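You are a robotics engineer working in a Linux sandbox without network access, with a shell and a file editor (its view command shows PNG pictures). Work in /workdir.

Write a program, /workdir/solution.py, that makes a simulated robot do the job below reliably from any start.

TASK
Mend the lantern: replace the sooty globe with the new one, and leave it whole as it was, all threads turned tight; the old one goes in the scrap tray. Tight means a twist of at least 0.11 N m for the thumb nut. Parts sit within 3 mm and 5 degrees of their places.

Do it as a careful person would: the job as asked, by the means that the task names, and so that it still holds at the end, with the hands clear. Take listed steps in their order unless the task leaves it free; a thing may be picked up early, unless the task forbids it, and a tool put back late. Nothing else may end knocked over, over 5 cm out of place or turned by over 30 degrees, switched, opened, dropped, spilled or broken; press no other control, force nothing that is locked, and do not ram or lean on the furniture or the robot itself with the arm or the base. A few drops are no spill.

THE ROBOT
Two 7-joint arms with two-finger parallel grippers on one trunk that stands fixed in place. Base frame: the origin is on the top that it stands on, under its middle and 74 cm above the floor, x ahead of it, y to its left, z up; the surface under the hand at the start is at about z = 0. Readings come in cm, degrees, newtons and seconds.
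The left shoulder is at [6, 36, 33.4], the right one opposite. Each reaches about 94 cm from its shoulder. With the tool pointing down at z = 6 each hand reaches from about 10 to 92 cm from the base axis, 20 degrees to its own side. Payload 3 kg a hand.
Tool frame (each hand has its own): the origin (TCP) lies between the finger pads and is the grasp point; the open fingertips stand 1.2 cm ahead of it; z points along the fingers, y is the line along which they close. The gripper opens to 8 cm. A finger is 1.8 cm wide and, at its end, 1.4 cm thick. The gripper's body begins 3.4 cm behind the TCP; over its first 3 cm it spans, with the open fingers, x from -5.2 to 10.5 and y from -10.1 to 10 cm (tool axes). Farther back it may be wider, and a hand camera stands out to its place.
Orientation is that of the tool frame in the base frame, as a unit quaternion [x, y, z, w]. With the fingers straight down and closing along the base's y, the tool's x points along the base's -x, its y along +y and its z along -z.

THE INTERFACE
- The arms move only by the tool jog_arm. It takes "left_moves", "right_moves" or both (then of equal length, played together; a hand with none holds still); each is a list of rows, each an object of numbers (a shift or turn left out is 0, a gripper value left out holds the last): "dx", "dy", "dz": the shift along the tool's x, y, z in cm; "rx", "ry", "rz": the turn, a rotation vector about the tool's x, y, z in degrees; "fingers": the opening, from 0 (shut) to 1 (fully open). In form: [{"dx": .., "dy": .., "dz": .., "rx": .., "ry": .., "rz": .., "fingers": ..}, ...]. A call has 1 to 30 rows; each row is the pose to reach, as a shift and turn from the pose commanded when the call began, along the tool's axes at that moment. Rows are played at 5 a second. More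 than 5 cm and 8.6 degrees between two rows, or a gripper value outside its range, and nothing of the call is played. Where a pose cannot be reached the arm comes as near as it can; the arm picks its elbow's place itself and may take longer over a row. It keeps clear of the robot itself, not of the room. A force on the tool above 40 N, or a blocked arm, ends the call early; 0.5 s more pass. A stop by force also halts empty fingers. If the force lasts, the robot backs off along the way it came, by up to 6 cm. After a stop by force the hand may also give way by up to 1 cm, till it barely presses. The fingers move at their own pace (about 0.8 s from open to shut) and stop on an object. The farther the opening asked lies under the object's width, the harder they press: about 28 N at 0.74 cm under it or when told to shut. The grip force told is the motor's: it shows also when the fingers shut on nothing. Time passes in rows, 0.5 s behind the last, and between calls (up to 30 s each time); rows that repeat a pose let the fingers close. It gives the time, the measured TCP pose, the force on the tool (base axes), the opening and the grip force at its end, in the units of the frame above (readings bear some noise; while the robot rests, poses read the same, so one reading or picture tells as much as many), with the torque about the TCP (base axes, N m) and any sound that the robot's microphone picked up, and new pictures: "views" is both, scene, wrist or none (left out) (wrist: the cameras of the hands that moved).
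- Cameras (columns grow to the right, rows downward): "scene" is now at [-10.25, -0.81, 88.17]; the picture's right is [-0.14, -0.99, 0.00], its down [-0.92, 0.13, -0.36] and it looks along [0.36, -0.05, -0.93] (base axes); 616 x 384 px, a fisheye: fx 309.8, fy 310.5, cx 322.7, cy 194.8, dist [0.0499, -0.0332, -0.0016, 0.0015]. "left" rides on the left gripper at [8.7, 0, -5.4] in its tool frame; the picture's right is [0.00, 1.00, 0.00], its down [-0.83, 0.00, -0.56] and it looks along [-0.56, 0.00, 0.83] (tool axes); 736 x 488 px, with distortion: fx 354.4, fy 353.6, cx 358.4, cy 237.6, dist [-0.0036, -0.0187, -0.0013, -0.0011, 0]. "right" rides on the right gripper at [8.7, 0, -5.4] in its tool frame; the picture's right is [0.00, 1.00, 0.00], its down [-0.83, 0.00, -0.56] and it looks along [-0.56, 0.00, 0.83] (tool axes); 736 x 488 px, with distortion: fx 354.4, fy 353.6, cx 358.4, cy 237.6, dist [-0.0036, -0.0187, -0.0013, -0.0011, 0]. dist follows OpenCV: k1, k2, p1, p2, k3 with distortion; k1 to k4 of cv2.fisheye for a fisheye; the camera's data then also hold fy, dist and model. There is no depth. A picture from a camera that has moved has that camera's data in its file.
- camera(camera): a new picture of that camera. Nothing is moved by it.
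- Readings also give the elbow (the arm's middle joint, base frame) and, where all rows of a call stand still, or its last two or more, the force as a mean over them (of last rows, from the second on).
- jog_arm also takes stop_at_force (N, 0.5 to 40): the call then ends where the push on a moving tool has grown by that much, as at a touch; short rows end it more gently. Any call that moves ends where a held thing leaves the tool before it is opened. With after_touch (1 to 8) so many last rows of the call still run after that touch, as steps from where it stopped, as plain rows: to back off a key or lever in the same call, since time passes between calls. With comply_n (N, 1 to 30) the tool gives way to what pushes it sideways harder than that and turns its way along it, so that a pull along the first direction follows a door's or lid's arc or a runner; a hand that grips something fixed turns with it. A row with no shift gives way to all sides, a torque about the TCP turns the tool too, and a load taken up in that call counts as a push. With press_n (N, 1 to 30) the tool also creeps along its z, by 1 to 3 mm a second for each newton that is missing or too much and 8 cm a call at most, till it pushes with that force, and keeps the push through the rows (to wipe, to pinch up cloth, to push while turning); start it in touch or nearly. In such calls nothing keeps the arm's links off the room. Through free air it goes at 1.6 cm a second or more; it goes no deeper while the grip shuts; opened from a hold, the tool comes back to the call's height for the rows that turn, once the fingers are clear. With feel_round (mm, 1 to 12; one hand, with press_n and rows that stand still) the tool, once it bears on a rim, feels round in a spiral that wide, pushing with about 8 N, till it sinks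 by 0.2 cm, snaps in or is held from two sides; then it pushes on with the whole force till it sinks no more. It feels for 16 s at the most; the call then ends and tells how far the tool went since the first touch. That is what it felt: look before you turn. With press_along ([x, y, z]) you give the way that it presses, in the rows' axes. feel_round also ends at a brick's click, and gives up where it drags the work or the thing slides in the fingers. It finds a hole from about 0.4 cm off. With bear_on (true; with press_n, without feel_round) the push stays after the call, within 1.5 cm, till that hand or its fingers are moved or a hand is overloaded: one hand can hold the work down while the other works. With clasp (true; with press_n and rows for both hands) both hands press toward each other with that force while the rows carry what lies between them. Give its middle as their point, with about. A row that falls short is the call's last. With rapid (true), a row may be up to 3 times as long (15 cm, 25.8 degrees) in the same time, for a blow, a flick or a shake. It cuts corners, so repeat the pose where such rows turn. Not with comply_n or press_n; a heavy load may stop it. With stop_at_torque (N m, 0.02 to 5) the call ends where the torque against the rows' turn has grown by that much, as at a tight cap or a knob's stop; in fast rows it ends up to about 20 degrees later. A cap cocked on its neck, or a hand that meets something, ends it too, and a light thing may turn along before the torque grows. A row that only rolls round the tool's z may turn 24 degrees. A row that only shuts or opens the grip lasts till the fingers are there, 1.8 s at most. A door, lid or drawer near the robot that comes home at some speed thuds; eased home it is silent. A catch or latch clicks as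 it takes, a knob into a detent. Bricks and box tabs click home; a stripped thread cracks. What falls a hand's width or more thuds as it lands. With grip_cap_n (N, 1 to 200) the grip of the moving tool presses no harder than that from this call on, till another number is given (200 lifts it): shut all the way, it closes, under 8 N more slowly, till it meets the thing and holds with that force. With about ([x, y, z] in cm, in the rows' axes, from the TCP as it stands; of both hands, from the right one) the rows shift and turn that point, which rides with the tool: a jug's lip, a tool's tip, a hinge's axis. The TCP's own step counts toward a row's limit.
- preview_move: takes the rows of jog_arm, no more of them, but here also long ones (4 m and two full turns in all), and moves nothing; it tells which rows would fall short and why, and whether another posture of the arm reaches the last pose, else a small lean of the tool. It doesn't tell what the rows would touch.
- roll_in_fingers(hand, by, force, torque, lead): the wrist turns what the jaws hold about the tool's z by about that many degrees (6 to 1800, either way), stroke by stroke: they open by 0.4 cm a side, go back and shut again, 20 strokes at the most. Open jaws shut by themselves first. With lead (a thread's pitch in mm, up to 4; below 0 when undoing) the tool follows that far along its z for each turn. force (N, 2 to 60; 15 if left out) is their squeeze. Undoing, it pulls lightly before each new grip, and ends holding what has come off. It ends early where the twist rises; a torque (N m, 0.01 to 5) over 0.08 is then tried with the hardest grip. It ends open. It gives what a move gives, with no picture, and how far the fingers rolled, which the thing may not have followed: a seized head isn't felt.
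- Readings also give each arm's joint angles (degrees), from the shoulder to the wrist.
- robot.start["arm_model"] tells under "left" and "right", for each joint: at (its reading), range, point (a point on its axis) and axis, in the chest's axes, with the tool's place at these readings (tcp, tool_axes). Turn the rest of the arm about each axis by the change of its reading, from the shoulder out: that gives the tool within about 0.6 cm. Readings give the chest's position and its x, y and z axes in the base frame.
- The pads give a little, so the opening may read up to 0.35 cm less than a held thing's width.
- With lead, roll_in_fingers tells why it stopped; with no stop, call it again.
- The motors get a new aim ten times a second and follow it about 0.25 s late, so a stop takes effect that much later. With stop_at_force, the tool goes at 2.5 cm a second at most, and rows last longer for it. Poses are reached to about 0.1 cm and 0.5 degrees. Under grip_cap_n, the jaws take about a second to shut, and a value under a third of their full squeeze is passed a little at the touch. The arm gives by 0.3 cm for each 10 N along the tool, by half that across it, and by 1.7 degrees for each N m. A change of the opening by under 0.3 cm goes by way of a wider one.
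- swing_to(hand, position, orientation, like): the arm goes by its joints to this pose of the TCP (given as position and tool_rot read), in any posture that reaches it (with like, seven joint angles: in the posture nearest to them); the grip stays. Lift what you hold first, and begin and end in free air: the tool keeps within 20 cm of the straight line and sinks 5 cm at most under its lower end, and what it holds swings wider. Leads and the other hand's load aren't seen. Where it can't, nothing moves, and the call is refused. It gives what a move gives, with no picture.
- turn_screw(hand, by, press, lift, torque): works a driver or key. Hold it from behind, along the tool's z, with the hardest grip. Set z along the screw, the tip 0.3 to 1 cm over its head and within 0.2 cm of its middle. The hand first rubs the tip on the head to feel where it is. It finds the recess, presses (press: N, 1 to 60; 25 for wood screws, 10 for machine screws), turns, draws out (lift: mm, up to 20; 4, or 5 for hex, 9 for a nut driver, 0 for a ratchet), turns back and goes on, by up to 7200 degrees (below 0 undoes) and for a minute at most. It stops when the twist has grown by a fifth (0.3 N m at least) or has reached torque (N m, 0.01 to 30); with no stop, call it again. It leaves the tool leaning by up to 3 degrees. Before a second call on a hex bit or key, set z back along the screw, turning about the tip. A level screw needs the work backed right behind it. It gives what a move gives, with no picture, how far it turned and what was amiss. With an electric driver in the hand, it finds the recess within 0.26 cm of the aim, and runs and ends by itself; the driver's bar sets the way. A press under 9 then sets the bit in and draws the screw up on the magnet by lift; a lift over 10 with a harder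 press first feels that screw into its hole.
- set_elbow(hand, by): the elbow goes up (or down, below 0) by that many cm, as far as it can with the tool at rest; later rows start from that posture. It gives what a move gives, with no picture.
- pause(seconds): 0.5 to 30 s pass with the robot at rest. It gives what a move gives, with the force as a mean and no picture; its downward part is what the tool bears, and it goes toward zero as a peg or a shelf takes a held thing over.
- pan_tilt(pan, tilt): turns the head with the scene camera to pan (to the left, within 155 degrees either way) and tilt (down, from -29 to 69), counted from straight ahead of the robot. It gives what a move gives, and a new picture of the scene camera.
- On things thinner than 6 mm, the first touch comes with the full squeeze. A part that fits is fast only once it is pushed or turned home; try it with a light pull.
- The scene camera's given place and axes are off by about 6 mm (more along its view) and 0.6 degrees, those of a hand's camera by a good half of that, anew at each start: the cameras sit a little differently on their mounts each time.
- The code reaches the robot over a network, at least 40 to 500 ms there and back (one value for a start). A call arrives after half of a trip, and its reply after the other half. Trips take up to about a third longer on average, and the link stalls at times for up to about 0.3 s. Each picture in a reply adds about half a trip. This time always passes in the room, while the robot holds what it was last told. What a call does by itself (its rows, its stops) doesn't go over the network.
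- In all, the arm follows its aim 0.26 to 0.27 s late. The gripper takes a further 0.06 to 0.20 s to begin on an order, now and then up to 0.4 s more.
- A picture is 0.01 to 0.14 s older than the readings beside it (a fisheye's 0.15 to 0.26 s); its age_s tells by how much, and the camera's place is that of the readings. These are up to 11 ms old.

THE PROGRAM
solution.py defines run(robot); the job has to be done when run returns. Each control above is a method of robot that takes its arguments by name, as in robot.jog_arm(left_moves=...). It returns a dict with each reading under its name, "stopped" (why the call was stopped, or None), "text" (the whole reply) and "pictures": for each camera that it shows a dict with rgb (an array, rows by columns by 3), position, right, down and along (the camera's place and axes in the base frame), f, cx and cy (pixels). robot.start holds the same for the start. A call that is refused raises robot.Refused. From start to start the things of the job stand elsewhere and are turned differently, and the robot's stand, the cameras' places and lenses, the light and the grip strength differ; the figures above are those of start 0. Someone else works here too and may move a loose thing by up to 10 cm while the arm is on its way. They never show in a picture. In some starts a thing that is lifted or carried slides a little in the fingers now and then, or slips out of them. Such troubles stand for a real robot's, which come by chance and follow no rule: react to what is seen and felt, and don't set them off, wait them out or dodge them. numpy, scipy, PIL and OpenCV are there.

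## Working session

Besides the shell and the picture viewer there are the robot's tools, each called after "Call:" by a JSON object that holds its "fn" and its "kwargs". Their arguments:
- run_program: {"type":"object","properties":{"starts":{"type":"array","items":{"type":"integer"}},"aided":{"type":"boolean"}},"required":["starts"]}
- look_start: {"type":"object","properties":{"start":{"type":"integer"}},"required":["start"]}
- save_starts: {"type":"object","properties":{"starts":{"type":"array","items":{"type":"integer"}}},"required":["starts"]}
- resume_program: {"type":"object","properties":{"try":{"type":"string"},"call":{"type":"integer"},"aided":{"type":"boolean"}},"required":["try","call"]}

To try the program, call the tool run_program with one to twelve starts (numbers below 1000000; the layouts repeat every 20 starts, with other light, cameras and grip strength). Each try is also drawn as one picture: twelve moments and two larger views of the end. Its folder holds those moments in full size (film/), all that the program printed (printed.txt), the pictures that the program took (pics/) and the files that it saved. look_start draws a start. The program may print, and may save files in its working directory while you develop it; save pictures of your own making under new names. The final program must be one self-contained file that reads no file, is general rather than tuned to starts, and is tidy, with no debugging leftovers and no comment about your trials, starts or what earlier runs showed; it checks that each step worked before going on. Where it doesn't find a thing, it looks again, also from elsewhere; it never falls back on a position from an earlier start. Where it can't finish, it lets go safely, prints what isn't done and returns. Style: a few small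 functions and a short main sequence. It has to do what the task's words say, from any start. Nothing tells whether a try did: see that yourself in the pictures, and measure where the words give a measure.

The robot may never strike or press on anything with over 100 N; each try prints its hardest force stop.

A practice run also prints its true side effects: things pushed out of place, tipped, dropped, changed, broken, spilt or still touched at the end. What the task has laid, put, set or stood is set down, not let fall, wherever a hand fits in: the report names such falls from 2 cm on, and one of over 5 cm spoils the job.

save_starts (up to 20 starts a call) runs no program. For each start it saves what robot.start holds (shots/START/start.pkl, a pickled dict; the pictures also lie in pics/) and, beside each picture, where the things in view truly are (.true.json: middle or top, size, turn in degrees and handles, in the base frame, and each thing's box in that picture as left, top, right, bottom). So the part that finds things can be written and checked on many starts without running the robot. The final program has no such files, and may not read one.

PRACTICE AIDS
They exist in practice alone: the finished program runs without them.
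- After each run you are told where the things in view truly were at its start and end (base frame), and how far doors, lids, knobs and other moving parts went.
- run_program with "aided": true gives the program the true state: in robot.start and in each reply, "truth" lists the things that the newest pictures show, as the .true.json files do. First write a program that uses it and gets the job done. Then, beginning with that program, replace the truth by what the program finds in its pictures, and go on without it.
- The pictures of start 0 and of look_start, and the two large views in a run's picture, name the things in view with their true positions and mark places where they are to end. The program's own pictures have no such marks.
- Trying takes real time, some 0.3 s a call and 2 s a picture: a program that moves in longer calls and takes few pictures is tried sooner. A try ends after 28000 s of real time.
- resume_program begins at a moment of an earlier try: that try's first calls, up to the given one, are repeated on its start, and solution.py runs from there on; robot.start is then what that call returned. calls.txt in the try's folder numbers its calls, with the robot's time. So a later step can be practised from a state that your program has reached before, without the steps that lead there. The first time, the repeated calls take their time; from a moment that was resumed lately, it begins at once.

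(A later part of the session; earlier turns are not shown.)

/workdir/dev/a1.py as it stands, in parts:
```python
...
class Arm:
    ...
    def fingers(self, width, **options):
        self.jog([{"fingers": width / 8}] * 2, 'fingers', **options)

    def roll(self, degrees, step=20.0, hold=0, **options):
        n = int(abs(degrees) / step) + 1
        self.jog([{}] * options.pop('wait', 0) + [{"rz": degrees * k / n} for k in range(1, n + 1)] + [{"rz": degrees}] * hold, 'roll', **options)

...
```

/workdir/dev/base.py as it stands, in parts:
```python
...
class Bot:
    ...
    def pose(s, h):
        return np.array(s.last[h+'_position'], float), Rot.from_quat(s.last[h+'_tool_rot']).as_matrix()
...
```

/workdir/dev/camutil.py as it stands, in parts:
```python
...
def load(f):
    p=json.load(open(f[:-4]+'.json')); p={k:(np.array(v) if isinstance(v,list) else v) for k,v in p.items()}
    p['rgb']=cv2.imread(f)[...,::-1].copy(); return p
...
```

```bash
cd /workdir; grep -v '^ *look' runs/009_start0/printed.txt | sed -e 's/ q\[.*\]//' | cut -c1-190 | awk '$1>430 && $1<530 || /in hand|left to go/' | head -80
```

```text
       in hand [ 0.03  0.05 -0.77] tilt 0
       in hand [ 0.04 -0.04 -1.58] tilt 0
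       in hand [-0.08 -0.05 -2.08] tilt 0
       in hand [ 0.01 -0.1  -2.18] tilt 0
       in hand [ 0.09 -0.01 -2.12] tilt 0
      left to go 0.02999999999999936
       in hand [ 0.01 -0.01 -2.15] tilt 0
       in hand [-0.01 -0.06 -1.45] tilt 0
      left to go 3.759999999999998
       in hand [ 0.02 -0.07 -1.51] tilt 1
 430.3 l glide      p[52.86 20.83 13.33] e[-0.04 -0.07 -0.12] r[ 0.   0.  -0.2] F[ 0.4  0.8 -1. ] M[-0.02 -0.01  0.02] w8.0 g0.2 
 431.9 l glide      p[52.84 20.92  5.82] e[-0.06  0.02 -0.13] r[ 0.   0.  -0.2] F[0.  1.1 0.7] M[-0.01 -0.02  0.03] w8.0 g0.1 
 434.7 l fingers    p[52.83 20.92  5.82] e[-0.07  0.02 -0.13] r[ 0.   0.  -0.2] F[-0.7 -0.3  0.3] M[ 0.    0.01 -0.03] w5.02 g0.0 
 435.8 l glide      p[52.87 20.89  3.9 ] e[-0.03 -0.01 -0.15] r[ 0.   0.  -0.2] F[ 0.4  0.1 -0.5] M[-0.01  0.01  0.03] w5.02 g0.1 
 437.1 l settle     p[52.95 20.89  4.06] e[ 0.02 -0.02 -0.14] r[ 0.   0.  -0.3] F[ 0.3  0.3 -0.2] M[-0.03  0.02 -0.03] w5.02 g0.0 
 438.1 l settle     p[52.86 20.9   4.04] e[-0.02 -0.02 -0.15] r[0.  0.  0.1] F[ 0.2  0.4 -0.4] M[ 0.04  0.01 -0.02] w5.02 g0.1 
 439.2 l settle     p[52.92 20.97  4.07] e[ 0.    0.05 -0.13] r[ 0.   0.  -0.1] F[-0.1 -0.6 -0.5] M[-0.03  0.    0.04] w5.02 g0.1 
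 441.2 l down       p[52.94 20.9   1.6 ] e[ 0.02 -0.02  0.  ] r[ 0.   0.  -0.1] F[-0.2  0.6 -0.2] M[ 0.04 -0.01  0.01] w5.02 g0.1 
 442.2 l settle     p[52.85 20.9   1.4 ] e[-0.03 -0.02 -0.05] r[ 0.   0.  -0.3] F[0.4 0.3 0.6] M[ 0.03  0.02 -0.02] w5.02 g0.2 
 443.3 l settle     p[52.95 20.92  1.5 ] e[0.02 0.   0.  ] r[0.  0.  0.1] F[-0.2  0.   0. ] M[-0.02 -0.01 -0.01] w5.02 g0.1 
 444.4 l settle     p[52.83 20.91  1.51] e[-0.05  0.01  0.06] r[ 0.  0. -0.] F[ 0.   0.2 -1.4] M[ 0.02 -0.01  0.02] w5.02 g0.2 
 446.0 l fingers    p[52.84 20.92  1.51] e[-0.04  0.02  0.06] r[ 0.  0. -0.] F[0.  0.1 0.4] M[-0.01  0.    0.01] w2.52 g28.5 
 447.5 l lift       p[52.94 20.93  2.96] e[0.06 0.03 0.01] r[ 0.  0. -0.] F[ 1.   0.2 -1.6] M[ 0.    0.02 -0.01] w2.52 g28.2 
 448.7 l lift       p[52.84 20.89  5.9 ] e[-0.04 -0.01 -0.05] r[ 0.  0. -0.] F[ 0.3 -0.5 -0.8] M[ 0.03 -0.03 -0.01] w2.52 g27.8 
 451.0 l rise       p[53.05 20.91 21.92] e[  0.17   0.01 -14.08] r[-0.1 -0.1 -0. ] F[ 0.4  0.4 -0.4] M[ 0.   -0.02  0.05] w0.0 g21.8 stopped in row 8 (left hand): the held thing left the too
 453.2 l swing      p[24.85  4.74 36.03] e[-0.05  0.04  0.03] r[-0.3 -0.1 -0.3] F[-0.3  0.2  0. ] M[ 0.03  0.   -0.02] w0.0 g21.9 
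 454.8 l glide      p[24.83  4.56 27.01] e[-0.07 -0.14 -0.14] r[-0.1 -0.1 -0.3] F[ 0.   0.4 -0.4] M[-0.02  0.01 -0.01] w0.0 g21.5 
 456.2 l glide      p[24.85  4.67 23.32] e[-0.05 -0.03 -0.03] r[-0.1 -0.1 -0.3] F[-0.1  1.1  0.4] M[0.03 0.   0.  ] w0.0 g21.8 
       in hand [ 27.85  16.13 -22.52] tilt 0
 463.1 l settle     p[11.97 -2.78 23.33] e[-0.1  -0.05 -0.02] r[-0.2 -0.   0. ] F[-0.5 -0.5  0.2] M[0.   0.04 0.03] w0.0 g21.8 
 470.4 l settle     p[ 2.25 -8.44 23.34] e[ 3.01  1.72 -0.01] r[-0.2 -0.1 -0.1] F[ 1.1  0.  -0.8] M[0.   0.01 0.01] w0.0 g22.5 left hand out of reach, approached as far as the arm can: row 2
 471.3 l settle     p[ 2.26 -8.43 23.35] e[5.21 3.   0.03] r[-0.2 -0.1  0.2] F[ 0.  -0.4 -0.5] M[ 0.01 -0.03  0.  ] w0.0 g22.2 left hand out of reach, approached as far as the arm can: row 1
 472.1 l settle     p[ 2.26 -8.44 23.34] e[5.21 2.99 0.02] r[-0.2 -0.1  0.2] F[-0.1  0.8 -0.2] M[ 0.01 -0.04 -0.01] w0.0 g21.9 left hand out of reach, approached as far as the arm can: row 1
 478.8 l enter      p[ 2.25 -8.46 27.85] e[-0.01 -0.02  0.04] r[0. 0. 0.] F[ 0.3 -0.4 -0.7] M[-0.01  0.    0.  ] w0.0 g21.7 
 485.4 l enter      p[ 2.22 -8.41 32.37] e[-0.04  0.03  0.08] r[0. 0. 0.] F[-0.5  0.1  0. ] M[ 0.01  0.02 -0.02] w0.0 g21.6 
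 492.0 l enter      p[ 2.24 -8.44 36.77] e[-0.02  0.    0.01] r[0. 0. 0.] F[0.  0.6 0.6] M[-0.03 -0.01  0.02] w0.0 g22.6 
 498.7 l enter      p[ 2.3  -8.51 41.17] e[ 0.04 -0.07 -0.06] r[0. 0. 0.] F[ 0.3 -0.1  0.9] M[ 0.   -0.02  0.  ] w0.0 g21.9 
 502.7 l enter      p[ 2.25 -8.5  43.81] e[-0.01 -0.06  0.04] r[0. 0. 0.] F[ 0.1 -1.   0.4] M[-0.03 -0.01  0.01] w0.0 g21.9 
 507.2 l touch      p[ 2.38 -8.44 42.69] e[0.12 0.   0.02] r[0. 0. 0.] F[ 0.3  0.2 -0.7] M[ 0.    0.   -0.04] w0.0 g22.2 
      left to go -0.480000000000004
       in hand [ 50.32  29.24 -41.89] tilt 0
 509.9 l roll       p[ 2.37 -8.49 40.77] e[ 0.11 -0.05 -1.9 ] r[ 0.1  0.4 -0.2] F[-0.6 -0.3  0.6] M[-0.01  0.    0.  ] w0.0 g22.2 
 516.2 l roll       p[ 2.41 -8.5  32.76] e[ 0.15 -0.05 -8.01] r[-0.4 -0.2  0.5] F[-1.1  0.3  0.3] M[-0.03 -0.02 -0.03] w0.0 g22.1 
 517.6 l fingers    p[ 2.35 -8.49 32.76] e[ 0.06 -0.02  0.  ] r[-0.4 -0.2  0.2] F[-0.1  0.7 -0.7] M[-0.01  0.    0.01] w4.21 g0.0 
 519.9 l roll       p[ 2.34 -8.56 32.8 ] e[ 0.05 -0.09  0.04] r[  0.1  -0.  133.1] F[0.7 0.6 0.3] M[ 0.04 -0.01 -0.01] w4.21 g0.0 left hand out of reach, approached as far as the arm can: ro
 526.7 l settle     p[13.61 -1.81 25.65] e[-0.09  0.13 -0.1 ] r[-0.  -0.   0.4] F[-0.1 -0.6  0. ] M[ 0.    0.04 -0.01] w4.21 g0.1 
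```

```bash
cd /workdir; cat > solution.py <<'E'
import numpy as np
from scipy.spatial.transform import Rotation
def run(robot):
    np.set_printoptions(suppress=True, precision=2)
    aim=np.array(robot.start['left_position']); A=Rotation.from_quat(robot.start['left_tool_rot']).as_matrix()
    def go(d,n=1,hold=0,**k):
        nonlocal aim
        t=A.T@np.array(d,float)
        rows=[dict(dx=float(t[0]*f),dy=float(t[1]*f),dz=float(t[2]*f)) for f in list(np.arange(1,n+1)/n)+[1]*hold]
        r=robot.jog_arm(left_moves=rows,**k); aim=aim+d
        e=np.array(r['left_position'])-aim
        print(r['clock'],np.array(d,float),n,hold,k,'e',e,Rotation.from_matrix(A.T@Rotation.from_quat(r['left_tool_rot']).as_matrix()).as_rotvec(degrees=True))
    go([-5,-15,-15],6)
    for i in range(3): go([0,0,0])
    for i in range(8): go([0.02,0,0])
    for i in range(8): go([-0.02,0,0])
    for i in range(8): go([0,0.02,0])
    for i in range(6): go([0,0,-0.1])
    for i in range(6): go([0,0,-0.3],3,2)
    for i in range(4): go([0,0,-0.3],5,0,stop_at_force=3)
    for i in range(4):
        go([0,0,0.3],1); go([0,0,-0.3],3)
    for i in range(3): go([0,0,0],1,5)
    for i in range(4):
        go([0.1,0,0],1); go([-0.1,0,0],1)
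E
```

```text
(no output)
```

Call:
{"fn": "run_program", "kwargs": {"starts": [0], "aided": true}}

```text
start 0: the program ran to its end; ended at 67 s after 63 calls; force stops 0; side effects: none; picture: runs/010_start0/film.png
truly, at the start (base frame, cm): gas lantern middle [25.0, 5.0, 10.4], turned -98.0 degrees; new globe middle [10.4, 15.8, 3.1], turned 119.0 degrees; hood middle [25.0, 5.0, 17.7], turned -98.0 degrees; thumb nut middle [25.0, 5.0, 20.1], turned -98.0 degrees; sooty globe middle [25.0, 5.0, 13.5], turned -98.0 degrees; scrap tray top [26.4, -11.7, 0.4], turned -83.0 degrees; leaflet middle [56.8, -12.7, 13.3], turned -91.0 degrees
truly, at the end (base frame, cm): gas lantern middle [25.0, 5.0, 10.4], turned -98.0 degrees; new globe middle [10.4, 15.8, 3.1], turned 119.0 degrees; hood middle [25.0, 5.0, 17.7], turned -98.0 degrees; thumb nut middle [25.0, 5.0, 20.1], turned -98.0 degrees; sooty globe middle [25.0, 5.0, 13.5], turned -98.0 degrees; scrap tray top [26.4, -11.7, 0.4], turned -83.0 degrees; leaflet middle [56.8, -12.7, 13.3], turned -91.0 degrees; scrap tray middle [26.4, -11.7, 1.5], turned -83.0 degrees
[0. 0. 0.]
21.1 [0.   0.02 0.  ] 1 0 {} e [ 0.02 -0.05 -0.03] [0. 0. 0.]
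22.0 [0.   0.02 0.  ] 1 0 {} e [ 0.   -0.09 -0.03] [0. 0. 0.]
22.8 [0.   0.02 0.  ] 1 0 {} e [ 0.01  0.   -0.04] [0. 0. 0.]
23.7 [0.   0.02 0.  ] 1 0 {} e [ 0.01 -0.03 -0.04] [0. 0. 0.]
24.5 [0.   0.02 0.  ] 1 0 {} e [ 0.04  0.07 -0.06] [0. 0. 0.]
25.3 [ 0.   0.  -0.1] 1 0 {} e [ 0.04  0.06 -0.06] [0. 0. 0.]
26.2 [ 0.   0.  -0.1] 1 0 {} e [ 0.04  0.06 -0.06] [0. 0. 0.]
27.0 [ 0.   0.  -0.1] 1 0 {} e [0.04 0.06 0.05] [0. 0. 0.]
27.9 [ 0.   0.  -0.1] 1 0 {} e [0.02 0.08 0.05] [0. 0. 0.]
28.7 [ 0.   0.  -0.1] 1 0 {} e [-0.05  0.07  0.  ] [0. 0. 0.]
29.5 [ 0.   0.  -0.1] 1 0 {} e [-0.07  0.06  0.  ] [0. 0. 0.]
31.2 [ 0.   0.  -0.3] 3 2 {} e [0.02 0.   0.03] [0. 0. 0.]
32.8 [ 0.   0.  -0.3] 3 2 {} e [-0.05  0.01  0.03] [0. 0. 0.]
34.5 [ 0.   0.  -0.3] 3 2 {} e [ 0.05 -0.02 -0.04] [0. 0. 0.]
36.1 [ 0.   0.  -0.3] 3 2 {} e [ 0.02  0.02 -0.01] [0. 0. 0.]
37.8 [ 0.   0.  -0.3] 3 2 {} e [0.02 0.01 0.08] [0. 0. 0.]
39.4 [ 0.   0.  -0.3] 3 2 {} e [0.   0.01 0.03] [0. 0. 0.]
41.0 [ 0.   0.  -0.3] 5 0 {'stop_at_force': 3} e [ 0.01  0.   -0.03] [0. 0. 0.]
42.7 [ 0.   0.  -0.3] 5 0 {'stop_at_force': 3} e [0.02 0.   0.03] [0. 0. 0.]
44.3 [ 0.   0.  -0.3] 5 0 {'stop_at_force': 3} e [-0.05 -0.03  0.09] [0. 0. 0.]
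46.0 [ 0.   0.  -0.3] 5 0 {'stop_at_force': 3} e [-0.08  0.    0.07] [0. 0. 0.]
46.8 [0.  0.  0.3] 1 0 {} e [-0.03 -0.02  0.02] [0. 0. 0.]
48.0 [ 0.   0.  -0.3] 3 0 {} e [-0.02 -0.01 -0.02] [0. 0. 0.]
48.9 [0.  0.  0.3] 1 0 {} e [-0.03 -0.01 -0.01] [0. 0. 0.]
50.1 [ 0.   0.  -0.3] 3 0 {} e [ 0.   -0.03  0.06] [0. 0. 0.]
50.9 [0.  0.  0.3] 1 0 {} e [-0.04 -0.01  0.02] [0. 0. 0.]
52.2 [ 0.   0.  -0.3] 3 0 {} e [-0.02 -0.02 -0.02] [0. 0. 0.]
53.0 [0.  0.  0.3] 1 0 {} e [-0.07  0.    0.02] [0. 0. 0.]
54.2 [ 0.   0.  -0.3] 3 0 {} e [-0.02 -0.03 -0.03] [0. 0. 0.]
56.1 [0. 0. 0.] 1 5 {} e [-0.02 -0.03 -0.03] [0. 0. 0.]
57.9 [0. 0. 0.] 1 5 {} e [-0.02 -0.03 -0.03] [0. 0. 0.]
59.8 [0. 0. 0.] 1 5 {} e [-0.02 -0.03 -0.03] [0. 0. 0.]
60.6 [0.1 0.  0. ] 1 0 {} e [-0.03 -0.03 -0.03] [0. 0. 0.]
61.5 [-0.1  0.   0. ] 1 0 {} e [-0.01  0.01 -0.03] [0. 0. 0.]
62.3 [0.1 0.  0. ] 1 0 {} e [-0.02 -0.02 -0.03] [0. 0. 0.]
63.1 [-0.1  0.   0. ] 1 0 {} e [-0.04  0.   -0.03] [0. 0. 0.]
64.0 [0.1 0.  0. ] 1 0 {} e [ 0.01 -0.02 -0.03] [0. 0. 0.]
64.8 [-0.1  0.   0. ] 1 0 {} e [ 0.04 -0.02 -0.02] [0. 0. 0.]
65.7 [0.1 0.  0. ] 1 0 {} e [-0.06 -0.02 -0.02] [0. 0. 0.]
66.5 [-0.1  0.   0. ] 1 0 {} e [0.02 0.   0.07] [0. 0. 0.]
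```

```bash
cd /workdir; cat > dev/p1_see.py <<'E'
"""Mend the lantern: swap its sooty globe for the new one and screw it together again.

Lengths are in cm, angles in degrees, forces in N. The pose of a round thing is
[x, y, height of its foot, tilt about x, tilt about y] in the base frame.
"""
from collections import namedtuple

import cv2
import numpy as np
from scipy.ndimage import gaussian_filter1d, map_coordinates
from scipy.optimize import least_squares
from scipy.spatial.transform import Rotation

UP = np.array([0.0, 0.0, 1.0])

# Weights on log RGB; across a real edge of that colour the weighted sum steps by more than 1.
YELLOW, RED, DARK, PALE, CLEAR = (0, 2.5, -2.5), (5, -5, 0), (-1, -1, -1), (-8, 0, 8), (8, 0, -8)

# A contour is the outline of coaxial circles (radius, height); only the sharp circles are fitted.
Contour = namedtuple("Contour", "circles colour count sharp")
SHAPES = {
    "lantern": [Contour([(5.45, 0.2), (5.29, 3.7), (5.12, 4.53), (4.96, 5.08)], YELLOW, 96, (1, 2, 3))],
    "nut": [Contour([(1.26, 0.5), (1.28, 1.41), (1.2, 1.53)], YELLOW, 48, (0, 1, 2)),
            Contour([(0.324, 1.53)], DARK, 16, (0,))],
    "hood": [Contour([(3.67, 0.14), (1.5, 3.24)], RED, 72, (0, 1)), Contour([(0.342, 3.24)], DARK, 16, (0,))],
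    "sooty globe": [Contour([(2.79, 0), (2.78, 6.2)], DARK, 72, (1,))],
    "new globe": [Contour([(2.79, 0), (2.78, 6.2)], PALE, 72, (0, 1)), Contour([(2.52, 0)], CLEAR, 36, (0,))],
}
# Flat things: corners of the face that is looked for, its colour, and the headings that it may have.
Panel = namedtuple("Panel", "corners colour headings step")
PANELS = {
    "tray": Panel([(-6.5, -5.5, 3), (6.5, -5.5, 3), (6.5, 5.5, 3), (-6.5, 5.5, 3)], RED, range(0, 180, 10), 1.0),
    "leaflet": Panel([(-21, -9.6, 0.3), (21, -9.6, 0.3), (21, 4, 26.4), (-21, 4, 26.4)], PALE, range(-140, -39, 4), 1.5),
}


def turn(axis, degrees):
    return Rotation.from_rotvec(np.multiply.outer(np.radians(degrees), axis)).as_matrix()


def at(xy, z):
    return np.array([xy[0], xy[1], z], float)


def tilt_of(pose):
    return turn([pose[3], pose[4], 0], 1.0)


def grid(centre, radius, step):
    offsets = np.arange(-round(radius / step), round(radius / step) + 1) * step
    x, y = np.meshgrid(centre[0] + offsets, centre[1] + offsets)
    return np.stack([x.ravel(), y.ravel(), np.full(x.size, centre[2])], 1)


# ---------------------------------------------------------------- seeing

class View:
    """A picture with its lens and its camera's pose, corrected by the error of the camera's mount."""

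    def __init__(self, picture, mount=np.zeros(6)):
        self.picture = picture
        self.rgb = picture["rgb"].astype(np.float32)
        self.tone = np.log(cv2.GaussianBlur(self.rgb, (0, 0), 0.8) + 8)
        axes = np.array([picture[key] for key in ("right", "down", "along")]).T
        self.given = np.array(picture["position"], float), Rotation.from_matrix(axes).as_matrix()
        self.correct(mount)

    def correct(self, mount):
        position, axes = self.given
        self.mount, self.eye, self.axes = mount, position + axes @ mount[:3], axes @ turn(mount[3:], 1.0)

    def project(self, points):
        x, y, z = np.moveaxis((points - self.eye) @ self.axes, -1, 0)
        lens, k = self.picture, self.picture["dist"]
        if lens["model"] == "fisheye":
            r = np.hypot(x, y) + 1e-9
            a = np.arctan2(r, z)
            gain = a * np.polyval([k[3], k[2], k[1], k[0], 1], a * a) / r
            u, v = x * gain, y * gain
        else:
            x, y = x / np.maximum(z, 0.1), y / np.maximum(z, 0.1)
            r2 = np.minimum(x * x + y * y, 2)
            gain = np.polyval([k[4], k[1], k[0], 1], r2)
            u = x * gain + 2 * k[2] * x * y + k[3] * (r2 + 2 * x * x)
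            v = y * gain + 2 * k[3] * x * y + k[2] * (r2 + 2 * y * y)
        return np.stack([lens["cx"] + lens["f"] * u, lens["cy"] + lens["fy"] * v], -1)

    def shade(self, points, colour):
        return sample(self.tone @ np.float32(colour), self.project(points))


def sample(image, pixels):
    return map_coordinates(image, [pixels[..., 1], pixels[..., 0]], order=1, cval=np.nan)


def outline(circles, eye, count):
    """Points where the line of sight from eye grazes the circles, their outward directions and circles."""
    angle = np.arange(count) * 2 * np.pi / count
    out = np.stack([np.cos(angle), np.sin(angle), 0 * angle], 1)
    radius, height = np.array(circles, float).T
    circle = ((radius - (eye @ out.T)[..., None]) / (eye[..., 2, None, None] - height)).argmax(-1)
    return out * radius[circle][..., None] + height[circle][..., None] * UP, out, circle


def contrast(view, points, out, colour, width):
    """How well a rim of that colour shows at the points, from about 0 to 1."""
    inside = np.fmax(view.shade(points - 0.3 * width * out, colour), view.shade(points - width * out, colour))
    step = inside - view.shade(points + width * out, colour)
    return np.nan_to_num(np.clip(step / 2, -0.5, 1)).mean(-1)


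def scan_round(view, name, places, width):
    contour = SHAPES[name][0]
    points, out, _ = outline(contour.circles, view.eye - places, 24)
    return contrast(view, places[:, None] + points, out, contour.colour, width)


def scan_panel(view, name, places):
    """The best score of a flat thing at each place, and its heading there."""
    panel = PANELS[name]
    corners = np.array(panel.corners, float)
    sides = np.roll(corners, -1, 0) - corners
    points = (corners + sides * np.linspace(0.1, 0.9, 5)[:, None, None]).reshape(-1, 3)
    out = np.tile(-np.roll(sides / np.linalg.norm(sides, axis=1, keepdims=True), -1, 0), (5, 1))
    scores = np.array([contrast(view, places[:, None] + points @ spin.T, out @ spin.T, panel.colour, panel.step)
                       for spin in turn(UP, panel.headings)])
    return scores.max(0), np.array(panel.headings)[scores.argmax(0)]


def find_edges(view, contour, pose, reach):
    """Points of the contour, with the normal and the pixel of the edge that shows within reach of each."""
    tilt = tilt_of(pose)
    points, out, circle = outline(contour.circles, (view.eye - pose[:3]) @ tilt, contour.count)
    pixels, ahead, outside = [view.project((points + 0.01 * d) @ tilt.T + pose[:3]) for d in (0, np.cross(UP, out), out)]
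    normals = (ahead - pixels)[:, ::-1] * [1, -1]
    normals *= np.sign((normals * (outside - pixels)).sum(1, keepdims=True)) / np.linalg.norm(normals, axis=1, keepdims=True)
    offsets = np.arange(-reach - 2.5, reach + 2.6, 0.5)
    lines = pixels[:, None] + offsets[:, None] * normals[:, None]
    colours = np.array([sample(view.rgb[..., c], lines) for c in range(3)])
    slope = np.nan_to_num(np.linalg.norm(gaussian_filter1d(colours, 1.5, order=1), axis=0))
    shade = sample(view.tone @ np.float32(contour.colour), lines)
    step, middle = shade[:, :-10] - shade[:, 10:], slope[:, 5:-5]
    peak = (middle >= slope[:, 4:-6]) & (middle > slope[:, 6:-4]) & (step > 1)
    merit = np.where(peak, np.sqrt(middle) * np.minimum(step, 3) / (1 + (offsets[5:-5] / reach) ** 2), 0)
    best = merit.argmax(1) + 5
    before, top, after = [slope[np.arange(len(best)), best + k] for k in (-1, 0, 1)]
    offset = offsets[best] + 0.25 * (before - after) / np.minimum(before - 2 * top + after, -1e-6)
    found = (merit.max(1) > 0) & np.isin(circle, contour.sharp)
    return points[found], normals[found], (pixels + offset[:, None] * normals)[found]


def fit(views, things, reaches=(8, 4, 2.5), mount_spread=np.zeros(6)):
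    """Fit the things, each (name, guess of its pose, spread of that guess), to their edges in the views.

    With a mount_spread the camera's mount is fitted too. Gives the poses and the share of each contour seen.
    """
    guess = np.concatenate([views[0].mount] + [pose for _, pose, _ in things])
    spread = np.concatenate([mount_spread] + [spread for _, _, spread in things])
    free, change = spread > 0, np.zeros((spread > 0).sum())

    def apply(change):
        state = guess.copy()
        state[free] += change * spread[free]
        for view in views:
            view.correct(state[:6])
        return state[6:].reshape(-1, 5)

    def misses(change):
        poses = apply(change)
        return [((view.project(points @ tilt_of(poses[k]).T + poses[k, :3]) - pixels) * normals).sum(1)
                for view, k, (points, normals, pixels) in edges]

    for reach in reaches:
        poses = apply(change)
        edges = [(view, k, find_edges(view, contour, poses[k], reach))
                 for view in views for k, thing in enumerate(things) for contour in SHAPES[thing[0]]]
        change = least_squares(lambda c: np.concatenate(misses(c) + [0.5 * c]), change,
                               loss="cauchy", f_scale=reach / 5, x_scale="jac", max_nfev=12).x
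    seen = np.zeros(len(things))
    for (_, k, _), miss in zip(edges, misses(change)):
        seen[k] += (np.abs(miss) < 1).sum() / len(views) / sum(c.count for c in SHAPES[things[k][0]])
    return apply(change), seen
E
cat > dev/t_survey.py <<'E'
import sys; sys.path.insert(0,'dev')
from p1_see import *
import pickle, json, time
np.set_printoptions(suppress=True, precision=2, linewidth=200)
def second(places,sc,best,d):
    return sc[np.linalg.norm(places-places[best],axis=1)>d].max()
for s in range(20):
    st=pickle.load(open(f'shots/{s}/start.pkl','rb')); v=View(st['pictures']['scene'])
    T={o['name']:o for o in json.load(open(f'shots/{s}/pics/000_scene.true.json'))['things']}
    t0=time.time(); line=f'{s:2d}'
    for n,tn in (('leaflet','leaflet'),('tray','scrap tray')):
        P=grid((40,0,0),45,PANELS[n].step); sc,h=scan_panel(v,n,P); b=sc.argmax()
        o=T.get(tn); 
        e=P[b,:2]-np.array(o.get('centre') or o.get('top'))[:2] if o else np.zeros(2)+99
        line+=f' | {n} {sc[b]:.2f}/{second(P,sc,b,10):.2f} e{e} {(h[b]-o["yaw"]+90)%180-90 if o else 0:.0f}'
    for n,tn in (('lantern','gas lantern'),('new globe','new globe')):
        P=grid((40,0,0),45,0.6); sc=scan_round(v,n,P,0.7); b=sc.argmax(); o=T.get(tn)
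        e=P[b,:2]-np.array(o['centre'])[:2] if o else np.zeros(2)+99
        line+=f' | {n} {sc[b]:.2f}/{second(P,sc,b,6):.2f} e{e}'
    print(line,'%.1f'%(time.time()-t0))
E
python3 dev/t_survey.py
```

```text
 0 | leaflet 0.69/0.46 e[1.2 0.7] 3 | tray 1.00/0.38 e[ 0.6 -0.3] 3 | lantern 0.52/0.36 e[2.4 0.4] | new globe 0.90/0.80 e[1.4 0.4] 3.8
 1 | leaflet 0.67/0.47 e[-0.2 -0.2] -1 | tray 1.00/0.34 e[-0.5  0. ] -1 | lantern 0.50/0.41 e[1.4 1.1] | new globe 0.81/0.77 e[  1.4 -12.8] 3.1
 2 | leaflet 0.62/0.45 e[-0.3  1.9] 3 | tray 1.00/0.38 e[-0.6 -0.1] 4 | lantern 0.51/0.39 e[1.3 0.4] | new globe 0.97/0.85 e[-0.2  0.3] 3.1
 3 | leaflet 0.77/0.45 e[0.  0.6] -1 | tray 1.00/0.36 e[0.6 0.8] -9 | lantern 0.55/0.40 e[1.7 1.1] | new globe 0.95/0.84 e[ -0.9 -11.3] 3.3
 4 | leaflet 0.63/0.44 e[ 0.1 -0.3] 0 | tray 1.00/0.38 e[-0.1 -0.9] -9 | lantern 0.56/0.42 e[ 1.4 -0.3] | new globe 0.83/0.82 e[-11.1 -10.2] 3.2
 5 | leaflet 0.60/0.45 e[-0.3 -0.8] -3 | tray 0.99/0.37 e[ 0.7 -0.1] 1 | lantern 0.53/0.39 e[ 0.9 -0.3] | new globe 0.84/0.76 e[ 0.2 -1.3] 3.2
 6 | leaflet 0.63/0.37 e[-1.4  0.1] -3 | tray 0.65/0.37 e[-1.5 -0.3] 7 | lantern 0.55/0.37 e[0.  0.2] | new globe 0.85/0.82 e[-29.8   2.2] 3.0
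 7 | leaflet 0.61/0.46 e[ 0.2 -0.2] -1 | tray 1.00/0.38 e[-1.2 -0.5] 0 | lantern 0.52/0.35 e[1.4 0.6] | new globe 0.96/0.95 e[-0.2 -0.3] 4.5
 8 | leaflet 0.61/0.39 e[1.9 0.5] -3 | tray 1.00/0.39 e[0.7 0.5] -4 | lantern 0.50/0.36 e[2.6 0.6] | new globe 0.91/0.88 e[ 15.3 -18.2] 3.4
 9 | leaflet 0.63/0.46 e[0.1 1.9] 0 | tray 1.00/0.38 e[0.5 0.9] -5 | lantern 0.54/0.36 e[1.7 0.8] | new globe 0.96/0.87 e[0.5 0.7] 5.0
10 | leaflet 0.70/0.44 e[-0.3  0.3] -3 | tray 1.00/0.38 e[-0.9 -1.3] 3 | lantern 0.57/0.36 e[ 0.4 -0.7] | new globe 0.96/0.94 e[-0.6  0.1] 3.7
11 | leaflet 0.66/0.44 e[99. 99.] 0 | tray 1.00/0.38 e[-0.1  1.1] -9 | lantern 0.52/0.38 e[1.5 1.3] | new globe 0.85/0.78 e[0.8 0.8] 4.4
12 | leaflet 0.66/0.44 e[99. 99.] 0 | tray 1.00/0.37 e[0.4 0.9] 0 | lantern 0.53/0.36 e[2.4 1.6] | new globe 0.94/0.85 e[1.1 1.1] 3.7
13 | leaflet 0.65/0.47 e[ 1.2 -0.9] -3 | tray 1.00/0.39 e[-0.1 -1.4] 1 | lantern 0.54/0.43 e[ 1.7 -0.3] | new globe 0.90/0.89 e[0.4 0. ] 4.3
14 | leaflet 0.62/0.44 e[-0.8  1.3] 2 | tray 1.00/0.38 e[-0.2  0. ] -2 | lantern 0.49/0.40 e[2.  0.6] | new globe 0.94/0.89 e[ 15.9 -22.3] 5.0
15 | leaflet 0.59/0.38 e[-0.9  2.5] -2 | tray 1.00/0.40 e[-0.7  0.9] -6 | lantern 0.50/0.35 e[2.  1.8] | new globe 0.88/0.77 e[ 19.3 -15.4] 4.9
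16 | leaflet 0.67/0.41 e[-0.9  0.6] 1 | tray 1.00/0.38 e[0.  0.2] -5 | lantern 0.49/0.39 e[1.3 0.2] | new globe 0.80/0.79 e[ 0.  -0.6] 4.9
17 | leaflet 0.65/0.45 e[-1.2 -0.2] 1 | tray 1.00/0.40 e[-0.3  0. ] 2 | lantern 0.50/0.37 e[1.8 0. ] | new globe 0.95/0.93 e[ 28.3 -24.7] 4.7
18 | leaflet 0.71/0.49 e[-0.4  0.9] 1 | tray 1.00/0.37 e[-0.9  0.1] 2 | lantern 0.50/0.32 e[1.6 0.2] | new globe 0.91/0.85 e[ 11.5 -24.6] 4.9
19 | leaflet 0.58/0.46 e[0.6 1.6] 5 | tray 1.00/0.39 e[-0.4  1.2] -2 | lantern 0.60/0.43 e[1.3 1.3] | new globe 0.95/0.87 e[ -6.9 -13.7] 4.2
```

```bash
cd /workdir; cat > dev/p2_plan.py <<'E'


# ---------------------------------------------------------------- room for the arms

TRAVEL = 36.0
PARKED = np.array([-80.0, 0, 0, 100, 0, 80, 0])
# Balls (x, y, z, radius in the tool frame) that cover the hand, its camera and, last, the fingers.
HAND = np.array(
    [(0, y, z, r) for y in (-7.6, -5, -2.5, 0, 2.5, 5, 7.6) for z, r in ((-5.6, 2.4), (-8.0, 2.8))]
    + [(9.8, 0, -7.2, 2.5), (6.5, 0, -8.7, 1.3), (-4.0, 0, -6.3, 2.0), (-4.0, 0, -8.5, 2.0)]
    + [(0, y, -12.5, 3.0) for y in (-6.5, 6.5)] + [(0, 0, z, 4.8) for z in (-14, -19, -24)]
    + [(0, y, -2.0, 1.4) for y in (-5.3, 5.3)])


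def post(xy, radius, top):
    return xy[0], xy[1], 0.0, 0.0, 0.0, radius, -10.0, top


def block(xy, heading, half, top, bottom=-10.0):
    return xy[0], xy[1], np.radians(heading), half[0], half[1], 0.0, bottom, top


MAST = [post((0, 0), 5.3, 9), block((-2, 0), 0, (9.4, 3), 11, 9), post((-1.5, 0), 3.5, 25), post((-6, 0), 5, 55)]
FIXED = MAST + [solid for y in (-36, 36) for solid in (post((6, y), 6.3, 27), post((6, y), 7.5, 9), block((-1, y), 0, (9, 9.5), 7))]


def distance(points, solids):
    x, y, heading, half_x, half_y, radius, bottom, top = np.array(solids).T
    dx, dy, z = points[..., :1] - x, points[..., 1:2] - y, points[..., 2:]
    u = np.abs(dx * np.cos(heading) + dy * np.sin(heading)) - half_x
    v = np.abs(dy * np.cos(heading) - dx * np.sin(heading)) - half_y
    flat = np.hypot(np.maximum(u, 0), np.maximum(v, 0)) - radius
    return np.hypot(np.maximum(flat, 0), np.maximum(np.maximum(z - top, bottom - z), 0)).min(-1)


def tool_axes(heading, lean=0.0):
    """The fingers point down, or lean by that much with the camera on top; they close level."""
    return turn(UP, heading) @ np.diag([-1.0, 1.0, -1.0]) @ turn([0, 1.0, 0], lean)


class Chain:
    """The kinematics of one arm, for many sets of joint angles at once."""

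    def __init__(self, model, chest):
        self.zero = np.array(model["at"])
        self.low, self.high = np.array(model["range"]).T
        self.points = np.array(model["point"]) + chest
        self.axes = np.array(model["axis"]) / np.linalg.norm(model["axis"], axis=1, keepdims=True)
        self.tcp = np.array(model["tcp"]) + chest
        self.tool = Rotation.from_matrix(np.array(model["tool_axes"]).T).as_matrix()
        self.side = np.sign(self.points[0, 1])

    def forward(self, q):
        rot, shift = np.tile(np.eye(3), (len(q), 1, 1)), np.zeros((len(q), 3))
        points, axes = [], []
        for j in range(7):
            points.append(rot @ self.points[j] + shift)
            axes.append(rot @ self.axes[j])
            rot = rot @ turn(self.axes[j], q[:, j] - self.zero[j])
            shift = points[-1] - rot @ self.points[j]
        return rot @ self.tcp + shift, rot @ self.tool, np.stack(points, 1), np.stack(axes, 1)

    def solve(self, q, position, axes, rounds):
        for _ in range(rounds):
            tcp, rot, points, joints = self.forward(q)
            error = np.hstack([(position - tcp) / 30, Rotation.from_matrix(axes @ rot.transpose(0, 2, 1)).as_rotvec()])
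            jacobian = np.concatenate([np.cross(joints, tcp[:, None] - points) / 30, joints], 2)
            damped = jacobian.transpose(0, 2, 1) @ jacobian + 1e-3 * np.eye(6)
            step = np.degrees(jacobian @ np.linalg.solve(damped, error[..., None]))[..., 0]
            q = np.clip(q + step / np.maximum(1, np.abs(step).max(1, keepdims=True) / 25), self.low, self.high)
        return q, np.linalg.norm(error, axis=1) < 0.005

    def balls(self, q):
        """Centres and radii of balls that cover the upper arm (7), the forearm (9) and the hand."""
        tcp, rot, p, a = self.forward(q)
        forearm, out = -self.side * a[:, 4], -self.side * a[:, 5]
        links = [(p[:, 1] + k * a[:, 1], 6.0) for k in (-7, 7)]
        links += [(p[:, 1] + k * (p[:, 2] - p[:, 1]), 6.0) for k in (0.3, 0.55, 0.8)]
        links += [(p[:, 3] + k * a[:, 3], 5.7) for k in (-6, 6)]
        links += [(p[:, 4] - k * forearm, 5.7) for k in (33, 27, 21)]
        links += [(p[:, 4] - k * forearm + 8 * out, 4.5) for k in (16, 11, 5.5, 0)]
        links += [(p[:, 4] + k * out, 5.2) for k in (0, 5)]
        hand = tcp[:, None] + HAND[:, :3] @ rot.transpose(0, 2, 1)
        return np.hstack([np.stack([c for c, _ in links], 1), hand]), np.r_[[r for _, r in links], HAND[:, 3]]

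    def clearance(self, q, solids):
        centres, radii = self.balls(q)
        to_things = distance(centres[:, 7:], solids + FIXED) - radii[7:]
        to_table = centres[:, 7:-2, 2] - radii[7:-2] + 2
        to_itself = np.linalg.norm(centres[:, 14:, None] - centres[:, None, :4], axis=3) - radii[14:, None] - radii[:4]
        return np.min([to_things.min(1), to_table.min(1), to_itself.min((1, 2))], 0)

    def postures(self, station, lean, solids, spin=False):
        """Ways to come straight down to the station, the roomiest first: (room, tool axes, joints at the top).

        With spin the wrist must have room for a whole turn.
        """
        bearing = np.degrees(np.arctan2(station[1] - self.points[0, 1], station[0] - self.points[0, 0]))
        rolls = np.arange(-60.0, -20, 10) if spin else np.arange(-220.0, 135, 10)
        swivel, roll = [g.ravel() for g in np.meshgrid([0, -30, 30, -70, 70], rolls)]
        q = np.tile([0.0, 15, 0, 115, 0, 50, 0], (len(roll), 1))
        q[:, 0], q[:, 2], q[:, 6] = swivel - self.side * bearing, -swivel, roll
        axes, room = tool_axes(bearing + self.side * roll, lean), np.full(len(q), 6.0)
        for k, z in enumerate(np.linspace(station[2], TRAVEL, int((TRAVEL - station[2]) / 4) + 2)):
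            q, solved = self.solve(q, at(station, z), axes, 5 if k else 26)
            margin = np.minimum(q - self.low, self.high - q)
            margin[:, 3] = 2 * np.minimum(margin[:, 3], q[:, 3] - 30)
            room = np.where(solved, np.minimum(room, margin.min(1) / 4), -10)
            for extra in range(0, 360 if spin else 1, 45):
                room = np.minimum(room, self.clearance(q + extra * np.eye(7)[6], solids))
        room -= (np.abs(q[:, 2]) + np.abs(q[:, 4]) + np.abs(q[:, 6] + 45) / 4) / 200
        return [(room[i], axes[i], q[i]) for i in np.argsort(-room)[:12]]
E
cat dev/p1_see.py dev/p2_plan.py > /tmp/core12.py
cat > dev/t_survey.py <<'E'
import sys; sys.path.insert(0,'/tmp')
from core12 import *
import pickle, json, time
np.set_printoptions(suppress=True, precision=2, linewidth=200)
def second(places,sc,best,d):
    m=np.linalg.norm(places-places[best],axis=1)>d
    return sc[m].max(), places[m][sc[m].argmax()][:2]
def hidden(v,P,solids):
    lift=np.arange(2,28,2.0)[:,None]
    rays=P[:,None]+(v.eye-P)[:,None]*lift/(v.eye[2]-P[:,None,2:])
    return distance(rays,solids).min(1)<=0
for s in range(20):
    st=pickle.load(open(f'shots/{s}/start.pkl','rb')); v=View(st['pictures']['scene'])
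    T={o['name']:o for o in json.load(open(f'shots/{s}/pics/000_scene.true.json'))['things']}
    t0=time.time(); line=f'{s:2d}'
    P=grid((55,-10,0),24,1.5); sc,h=scan_panel(v,'leaflet',P); b=sc.argmax(); yaw=h[b]; back=turn(UP,yaw)[:,1]
    solids=FIXED+[block(P[b]+back*k/2,yaw,(21,9.7-k/2),top) for k,top in ((0,9),(4.5,18),(9,26.5))]
    for n,tn in (('lantern','gas lantern'),('new globe','new globe')):
        P=grid((40,0,0),45,0.6); sc=scan_round(v,n,P,0.7); sc[hidden(v,P,solids)]=0; b=sc.argmax(); o=T.get(tn)
        e=P[b,:2]-np.array(o['centre'])[:2] if o else np.zeros(2)+99
        s2=second(P,sc,b,6)
        line+=f' | {n} {sc[b]:.2f}/{s2[0]:.2f} {s2[1]} e{e}'
        solids=solids+[post(P[b],5.5,7.5),post(P[b],3.7,19)]
    print(line,'%.1f'%(time.time()-t0))
E
python3 dev/t_survey.py
```

```text
 0 | lantern 0.52/0.19 [ 47.2 -12. ] e[2.4 0.4] | new globe 0.90/0.49 [26.2 -2.4] e[1.4 0.4] 2.4
 1 | lantern 0.50/0.21 [26.2 16.8] e[1.4 1.1] | new globe 0.77/0.48 [24.4 13.8] e[-0.4  0.4] 2.1
 2 | lantern 0.51/0.21 [30.4  0.6] e[1.3 0.4] | new globe 0.97/0.66 [28.  -1.2] e[-0.2  0.3] 2.2
 3 | lantern 0.55/0.21 [34.   3.6] e[1.7 1.1] | new globe 0.84/0.41 [11.8 -6.6] e[0.3 0.7] 2.3
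 4 | lantern 0.56/0.22 [22.6 12. ] e[ 1.4 -0.3] | new globe 0.82/0.55 [22.6  7.8] e[ 0.9 -0.6] 2.3
 5 | lantern 0.53/0.20 [48.4 -4.2] e[ 0.9 -0.3] | new globe 0.84/0.41 [24.4 40.2] e[ 0.2 -1.3] 2.6
 6 | lantern 0.55/0.21 [ 42.4 -15.6] e[0.  0.2] | new globe 0.82/0.52 [ 40.  -14.4] e[-1.6 -0.2] 2.4
 7 | lantern 0.52/0.19 [ 52. -21.] e[1.4 0.6] | new globe 0.42/0.42 [ 55.  -39.6] e[ 19.  -15.9] 2.8
 8 | lantern 0.50/0.19 [ 52.6 -21. ] e[2.6 0.6] | new globe 0.88/0.38 [17.2 40.2] e[0.9 1. ] 3.6
 9 | lantern 0.54/0.19 [ 49.  -20.4] e[1.7 0.8] | new globe 0.96/0.40 [53.2 -1.2] e[0.5 0.7] 3.4
10 | lantern 0.57/0.20 [ 39.4 -23.4] e[ 0.4 -0.7] | new globe 0.96/0.41 [ 17.2 -22.2] e[-0.6  0.1] 2.9
11 | lantern 0.52/0.19 [ 46.6 -24.6] e[1.5 1.3] | new globe 0.85/0.44 [14.2 -8.4] e[0.8 0.8] 2.5
12 | lantern 0.53/0.20 [ 35.2 -28.8] e[2.4 1.6] | new globe 0.94/0.42 [18.4 38.4] e[1.1 1.1] 2.7
13 | lantern 0.54/0.20 [ 50.2 -21.6] e[ 1.7 -0.3] | new globe 0.90/0.45 [56.2 -1.8] e[0.4 0. ] 2.5
14 | lantern 0.49/0.22 [32.8  1.2] e[2.  0.6] | new globe 0.89/0.41 [ 14.2 -16.2] e[0.3 0.5] 2.6
15 | lantern 0.50/0.22 [42.4 21. ] e[2.  1.8] | new globe 0.77/0.40 [43. 21.] e[0.1 1.4] 2.5
16 | lantern 0.49/0.20 [41.8 -5.4] e[1.3 0.2] | new globe 0.80/0.44 [25.6  4.8] e[ 0.  -0.6] 2.5
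17 | lantern 0.50/0.21 [ 50.8 -15.6] e[1.8 0. ] | new globe 0.93/0.41 [29.2 -3. ] e[0.7 0.5] 2.8
18 | lantern 0.50/0.19 [ 41.2 -29.4] e[1.6 0.2] | new globe 0.85/0.38 [18.4 38.4] e[0.1 0.6] 2.7
19 | lantern 0.60/0.20 [52.  -1.8] e[1.3 1.3] | new globe 0.87/0.51 [ 56.2 -21.6] e[0.9 1.3] 2.8
```

```bash
cd /workdir; cat > dev/p3_arm.py <<'E'


# ---------------------------------------------------------------- the arms

# seat: height of the foot on the lantern; catch: height at which it can hang up on its way there;
# grip: height of the TCP over the foot; opening, squeeze and width are those of the fingers.
Part = namedtuple("Part", "radius height seat catch grip opening squeeze width leans")
PARTS = {
    "nut": Part(1.3, 1.53, 19.3, 20.7, 1.45, 4.6, 200, 2.52, (0,)),
    "hood": Part(3.7, 3.24, 16.1, 19.85, 3.1, 5.5, 20, 3.12, (0,)),
    "sooty globe": Part(2.8, 6.2, 10.4, 11.3, 5.2, 8.0, 15, 5.5, (45, 58)),
    "new globe": Part(2.8, 6.2, 10.4, 11.3, 5.2, 8.0, 15, 5.5, (45, 58)),
}


class Setback(Exception):
    """A step went wrong and may be tried again."""


class Arm:
    """One arm: its readings, the pose last commanded (aim), its camera and the part that it holds (load)."""

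    def __init__(self, robot, name):
        self.robot, self.name = robot, name
        self.chain = Chain(robot.start["arm_model"][name], np.array(robot.start["chest position"]))
        self.mount, self.load = np.zeros(6), None
        self.read(robot.start)
        self.aim = self.position, self.axes

    def read(self, reply):
        self.position, quaternion, self.force, self.moment, self.joints, self.width = [
            np.array(reply[f"{self.name}_{key}"], float)
            for key in ("position", "tool_rot", "force", "moment", "joint angles", "width")]
        self.axes, self.parked = Rotation.from_quat(quaternion).as_matrix(), False
        self.stopped = bool(reply["stopped"])

    def check_load(self):
        if self.load and self.width < PARTS[self.load].width - 0.6:
            name, self.load = self.load, None
            raise Setback(f"the {name} is no longer between the fingers")

    def view(self):
        return View(self.robot.camera(camera=self.name)["pictures"][self.name], self.mount)

    def jog(self, moves, fingers=None, **options):
        """Play rows of (shift, turn) along the tool's axes; tells whether the last one was reached."""
        rows = [dict(zip(("dx", "dy", "dz", "rx", "ry", "rz"), map(float, move))) for move in moves]
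        if fingers is not None:
            rows[0]["fingers"] = fingers / 8
        reply = self.robot.jog_arm(**{f"{self.name}_moves": rows}, **options)
        self.read(reply)
        position, axes = self.aim
        position, axes = position + axes @ moves[-1][:3], axes @ turn(moves[-1][3:], 1.0)
        if "press_n" in options:
            position = at(position, self.position[2] - 0.035 * options["press_n"])
        arrived = not self.stopped and "out of reach" not in reply["text"]
        self.aim = (position, axes) if arrived else (self.position, self.axes)
        self.check_load()
        return arrived

    def glide(self, position, axes=None, step=3.0, **options):
        """Go straight to a pose, by so many cm a row."""
        axes = self.aim[1] if axes is None else axes
        while True:
            shift = self.aim[1].T @ (position - self.aim[0])
            spin = Rotation.from_matrix(self.aim[1].T @ axes).as_rotvec(degrees=True)
            count = int(max(np.linalg.norm(shift) / step, np.linalg.norm(spin) / 7)) + 1
            shares = np.minimum(np.arange(1, count + 2) / count, 1)
            arrived = self.jog(np.outer(shares[:30], np.r_[shift, spin]), **options)
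            if not arrived or count < 30:
                return arrived

    def move(self, position, axes=None, **options):
        if not self.glide(position, axes, **options):
            raise Setback(f"the {self.name} hand was stopped on its way")

    def roll(self, degrees, step=22.0, wait=0, hold=1, **options):
        count = int(abs(degrees) / step) + 1
        shares = np.clip(np.arange(1 - wait, count + hold + 1) / count, 0, 1)
        return self.jog(np.outer(shares, [0, 0, 0, 0, 0, degrees]), **options)

    def roll_room(self, way):
        """How far the wrist may still roll clockwise (way 1) or back (way -1), seen from behind."""
        limit = self.chain.high[6] if way * self.chain.side < 0 else self.chain.low[6]
        return max(abs(limit - self.joints[6]) - 20, 0)

    def open(self, width):
        self.load = None
        self.jog(np.zeros((1, 6)), fingers=width)

    def close_on(self, name):
        self.jog(np.zeros((2, 6)), fingers=0, grip_cap_n=PARTS[name].squeeze)
        if abs(self.width - PARTS[name].width) > 0.4:
            raise Setback(f"the fingers closed to {self.width:.1f} cm, not on the {name}")

    def rise(self):
        if self.position[2] < TRAVEL - 2:
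            self.glide(at(self.aim[0], TRAVEL))

    def swing(self, position, axes, joints):
        try:
            self.read(self.robot.swing_to(hand=self.name, position=position.tolist(), like=joints.tolist(),
                                          orientation=Rotation.from_matrix(axes).as_quat().tolist()))
        except self.robot.Refused:
            return False
        self.aim = (self.position, self.axes) if self.stopped else (position, axes)
        self.check_load()
        return not self.stopped

    def can_sink(self, depth):
        shifts = np.outer(np.linspace(0.1, 1, 10), self.aim[1].T @ (-depth * UP))
        rows = [dict(zip(("dx", "dy", "dz"), map(float, shift))) for shift in shifts]
        return self.robot.preview_move(**{f"{self.name}_moves": rows})["text"].startswith("every row")

    def park(self):
        if not self.parked:
            self.rise()
            position, axes = self.chain.forward(PARKED[None])[:2]
            self.parked = self.swing(position[0], axes[0], PARKED)


# ---------------------------------------------------------------- what is where

LEAST_SCORE = {"leaflet": 0.4, "tray": 0.45, "lantern": 0.22, "nut": 0.6, "hood": 0.6, "sooty globe": 0.55, "new globe": 0.55}
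LEAST_SEEN = {"lantern": 0.12, "nut": 0.4, "hood": 0.35, "sooty globe": 0.15, "new globe": 0.25}
STANDING = np.array([1.0, 1.0, 0.0, 0.0, 0.0])


class Bench:
    """The places of the things as last seen, and which of the parts sit on the lantern."""

    def __init__(self, robot):
        self.robot, self.arms = robot, [Arm(robot, "left"), Arm(robot, "right")]
        self.place, self.heading = {}, {}
        self.mounted = {name: PARTS[name].seat for name in ("sooty globe", "hood", "nut")}
        self.overview = None

    def foot(self, name):
        return at(self.place["lantern"], self.mounted[name]) if name in self.mounted else self.place[name]

    def forget(self, name):
        self.place.pop(name, None)
        self.mounted.pop(name, None)

    def solids(self, *skip):
        """The things as obstacles. Of a lantern that is skipped, the canister stays."""
        solids = []
        for name, place in self.place.items():
            if name == "lantern":
                solids.append(post(place, 5.5, 7.5))
            if name in skip:
                continue
            if name == "lantern":
                solids += [post(place, 3.4, 11.5), post(place, 1, 20.8), post(place, 3.7, 18 if self.mounted else 0)]
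            elif name == "leaflet":
                back = turn(UP, self.heading[name])[:, 1]
                solids += [block(place + back * k / 4, self.heading[name], (21, 9.7 - k / 4), 9 + k) for k in (0, 9, 18)]
            elif name == "tray":
                solids.append(block(place, self.heading[name], (6.5, 5.5), 3))
            else:
                solids.append(post(place, PARTS[name].radius, place[2] + PARTS[name].height))
        return solids

    def hidden(self, view, name, points):
        """Whether another thing stands between the camera and each point."""
        others = {key: place for key, place in self.place.items() if key in ("leaflet", "lantern") and key != name}
        solids = FIXED + self.solids(*set(self.place) - set(others))[:None if name != "lantern" else 0]
        shares = np.arange(0, 26, 2.0)[:, None] / (view.eye[2] - points[:, None, 2:])
        return distance(points[:, None] + (view.eye - points)[:, None] * np.minimum(shares, 1), solids).min(1) <= 0
E
echo
```

```text
(no output)
```

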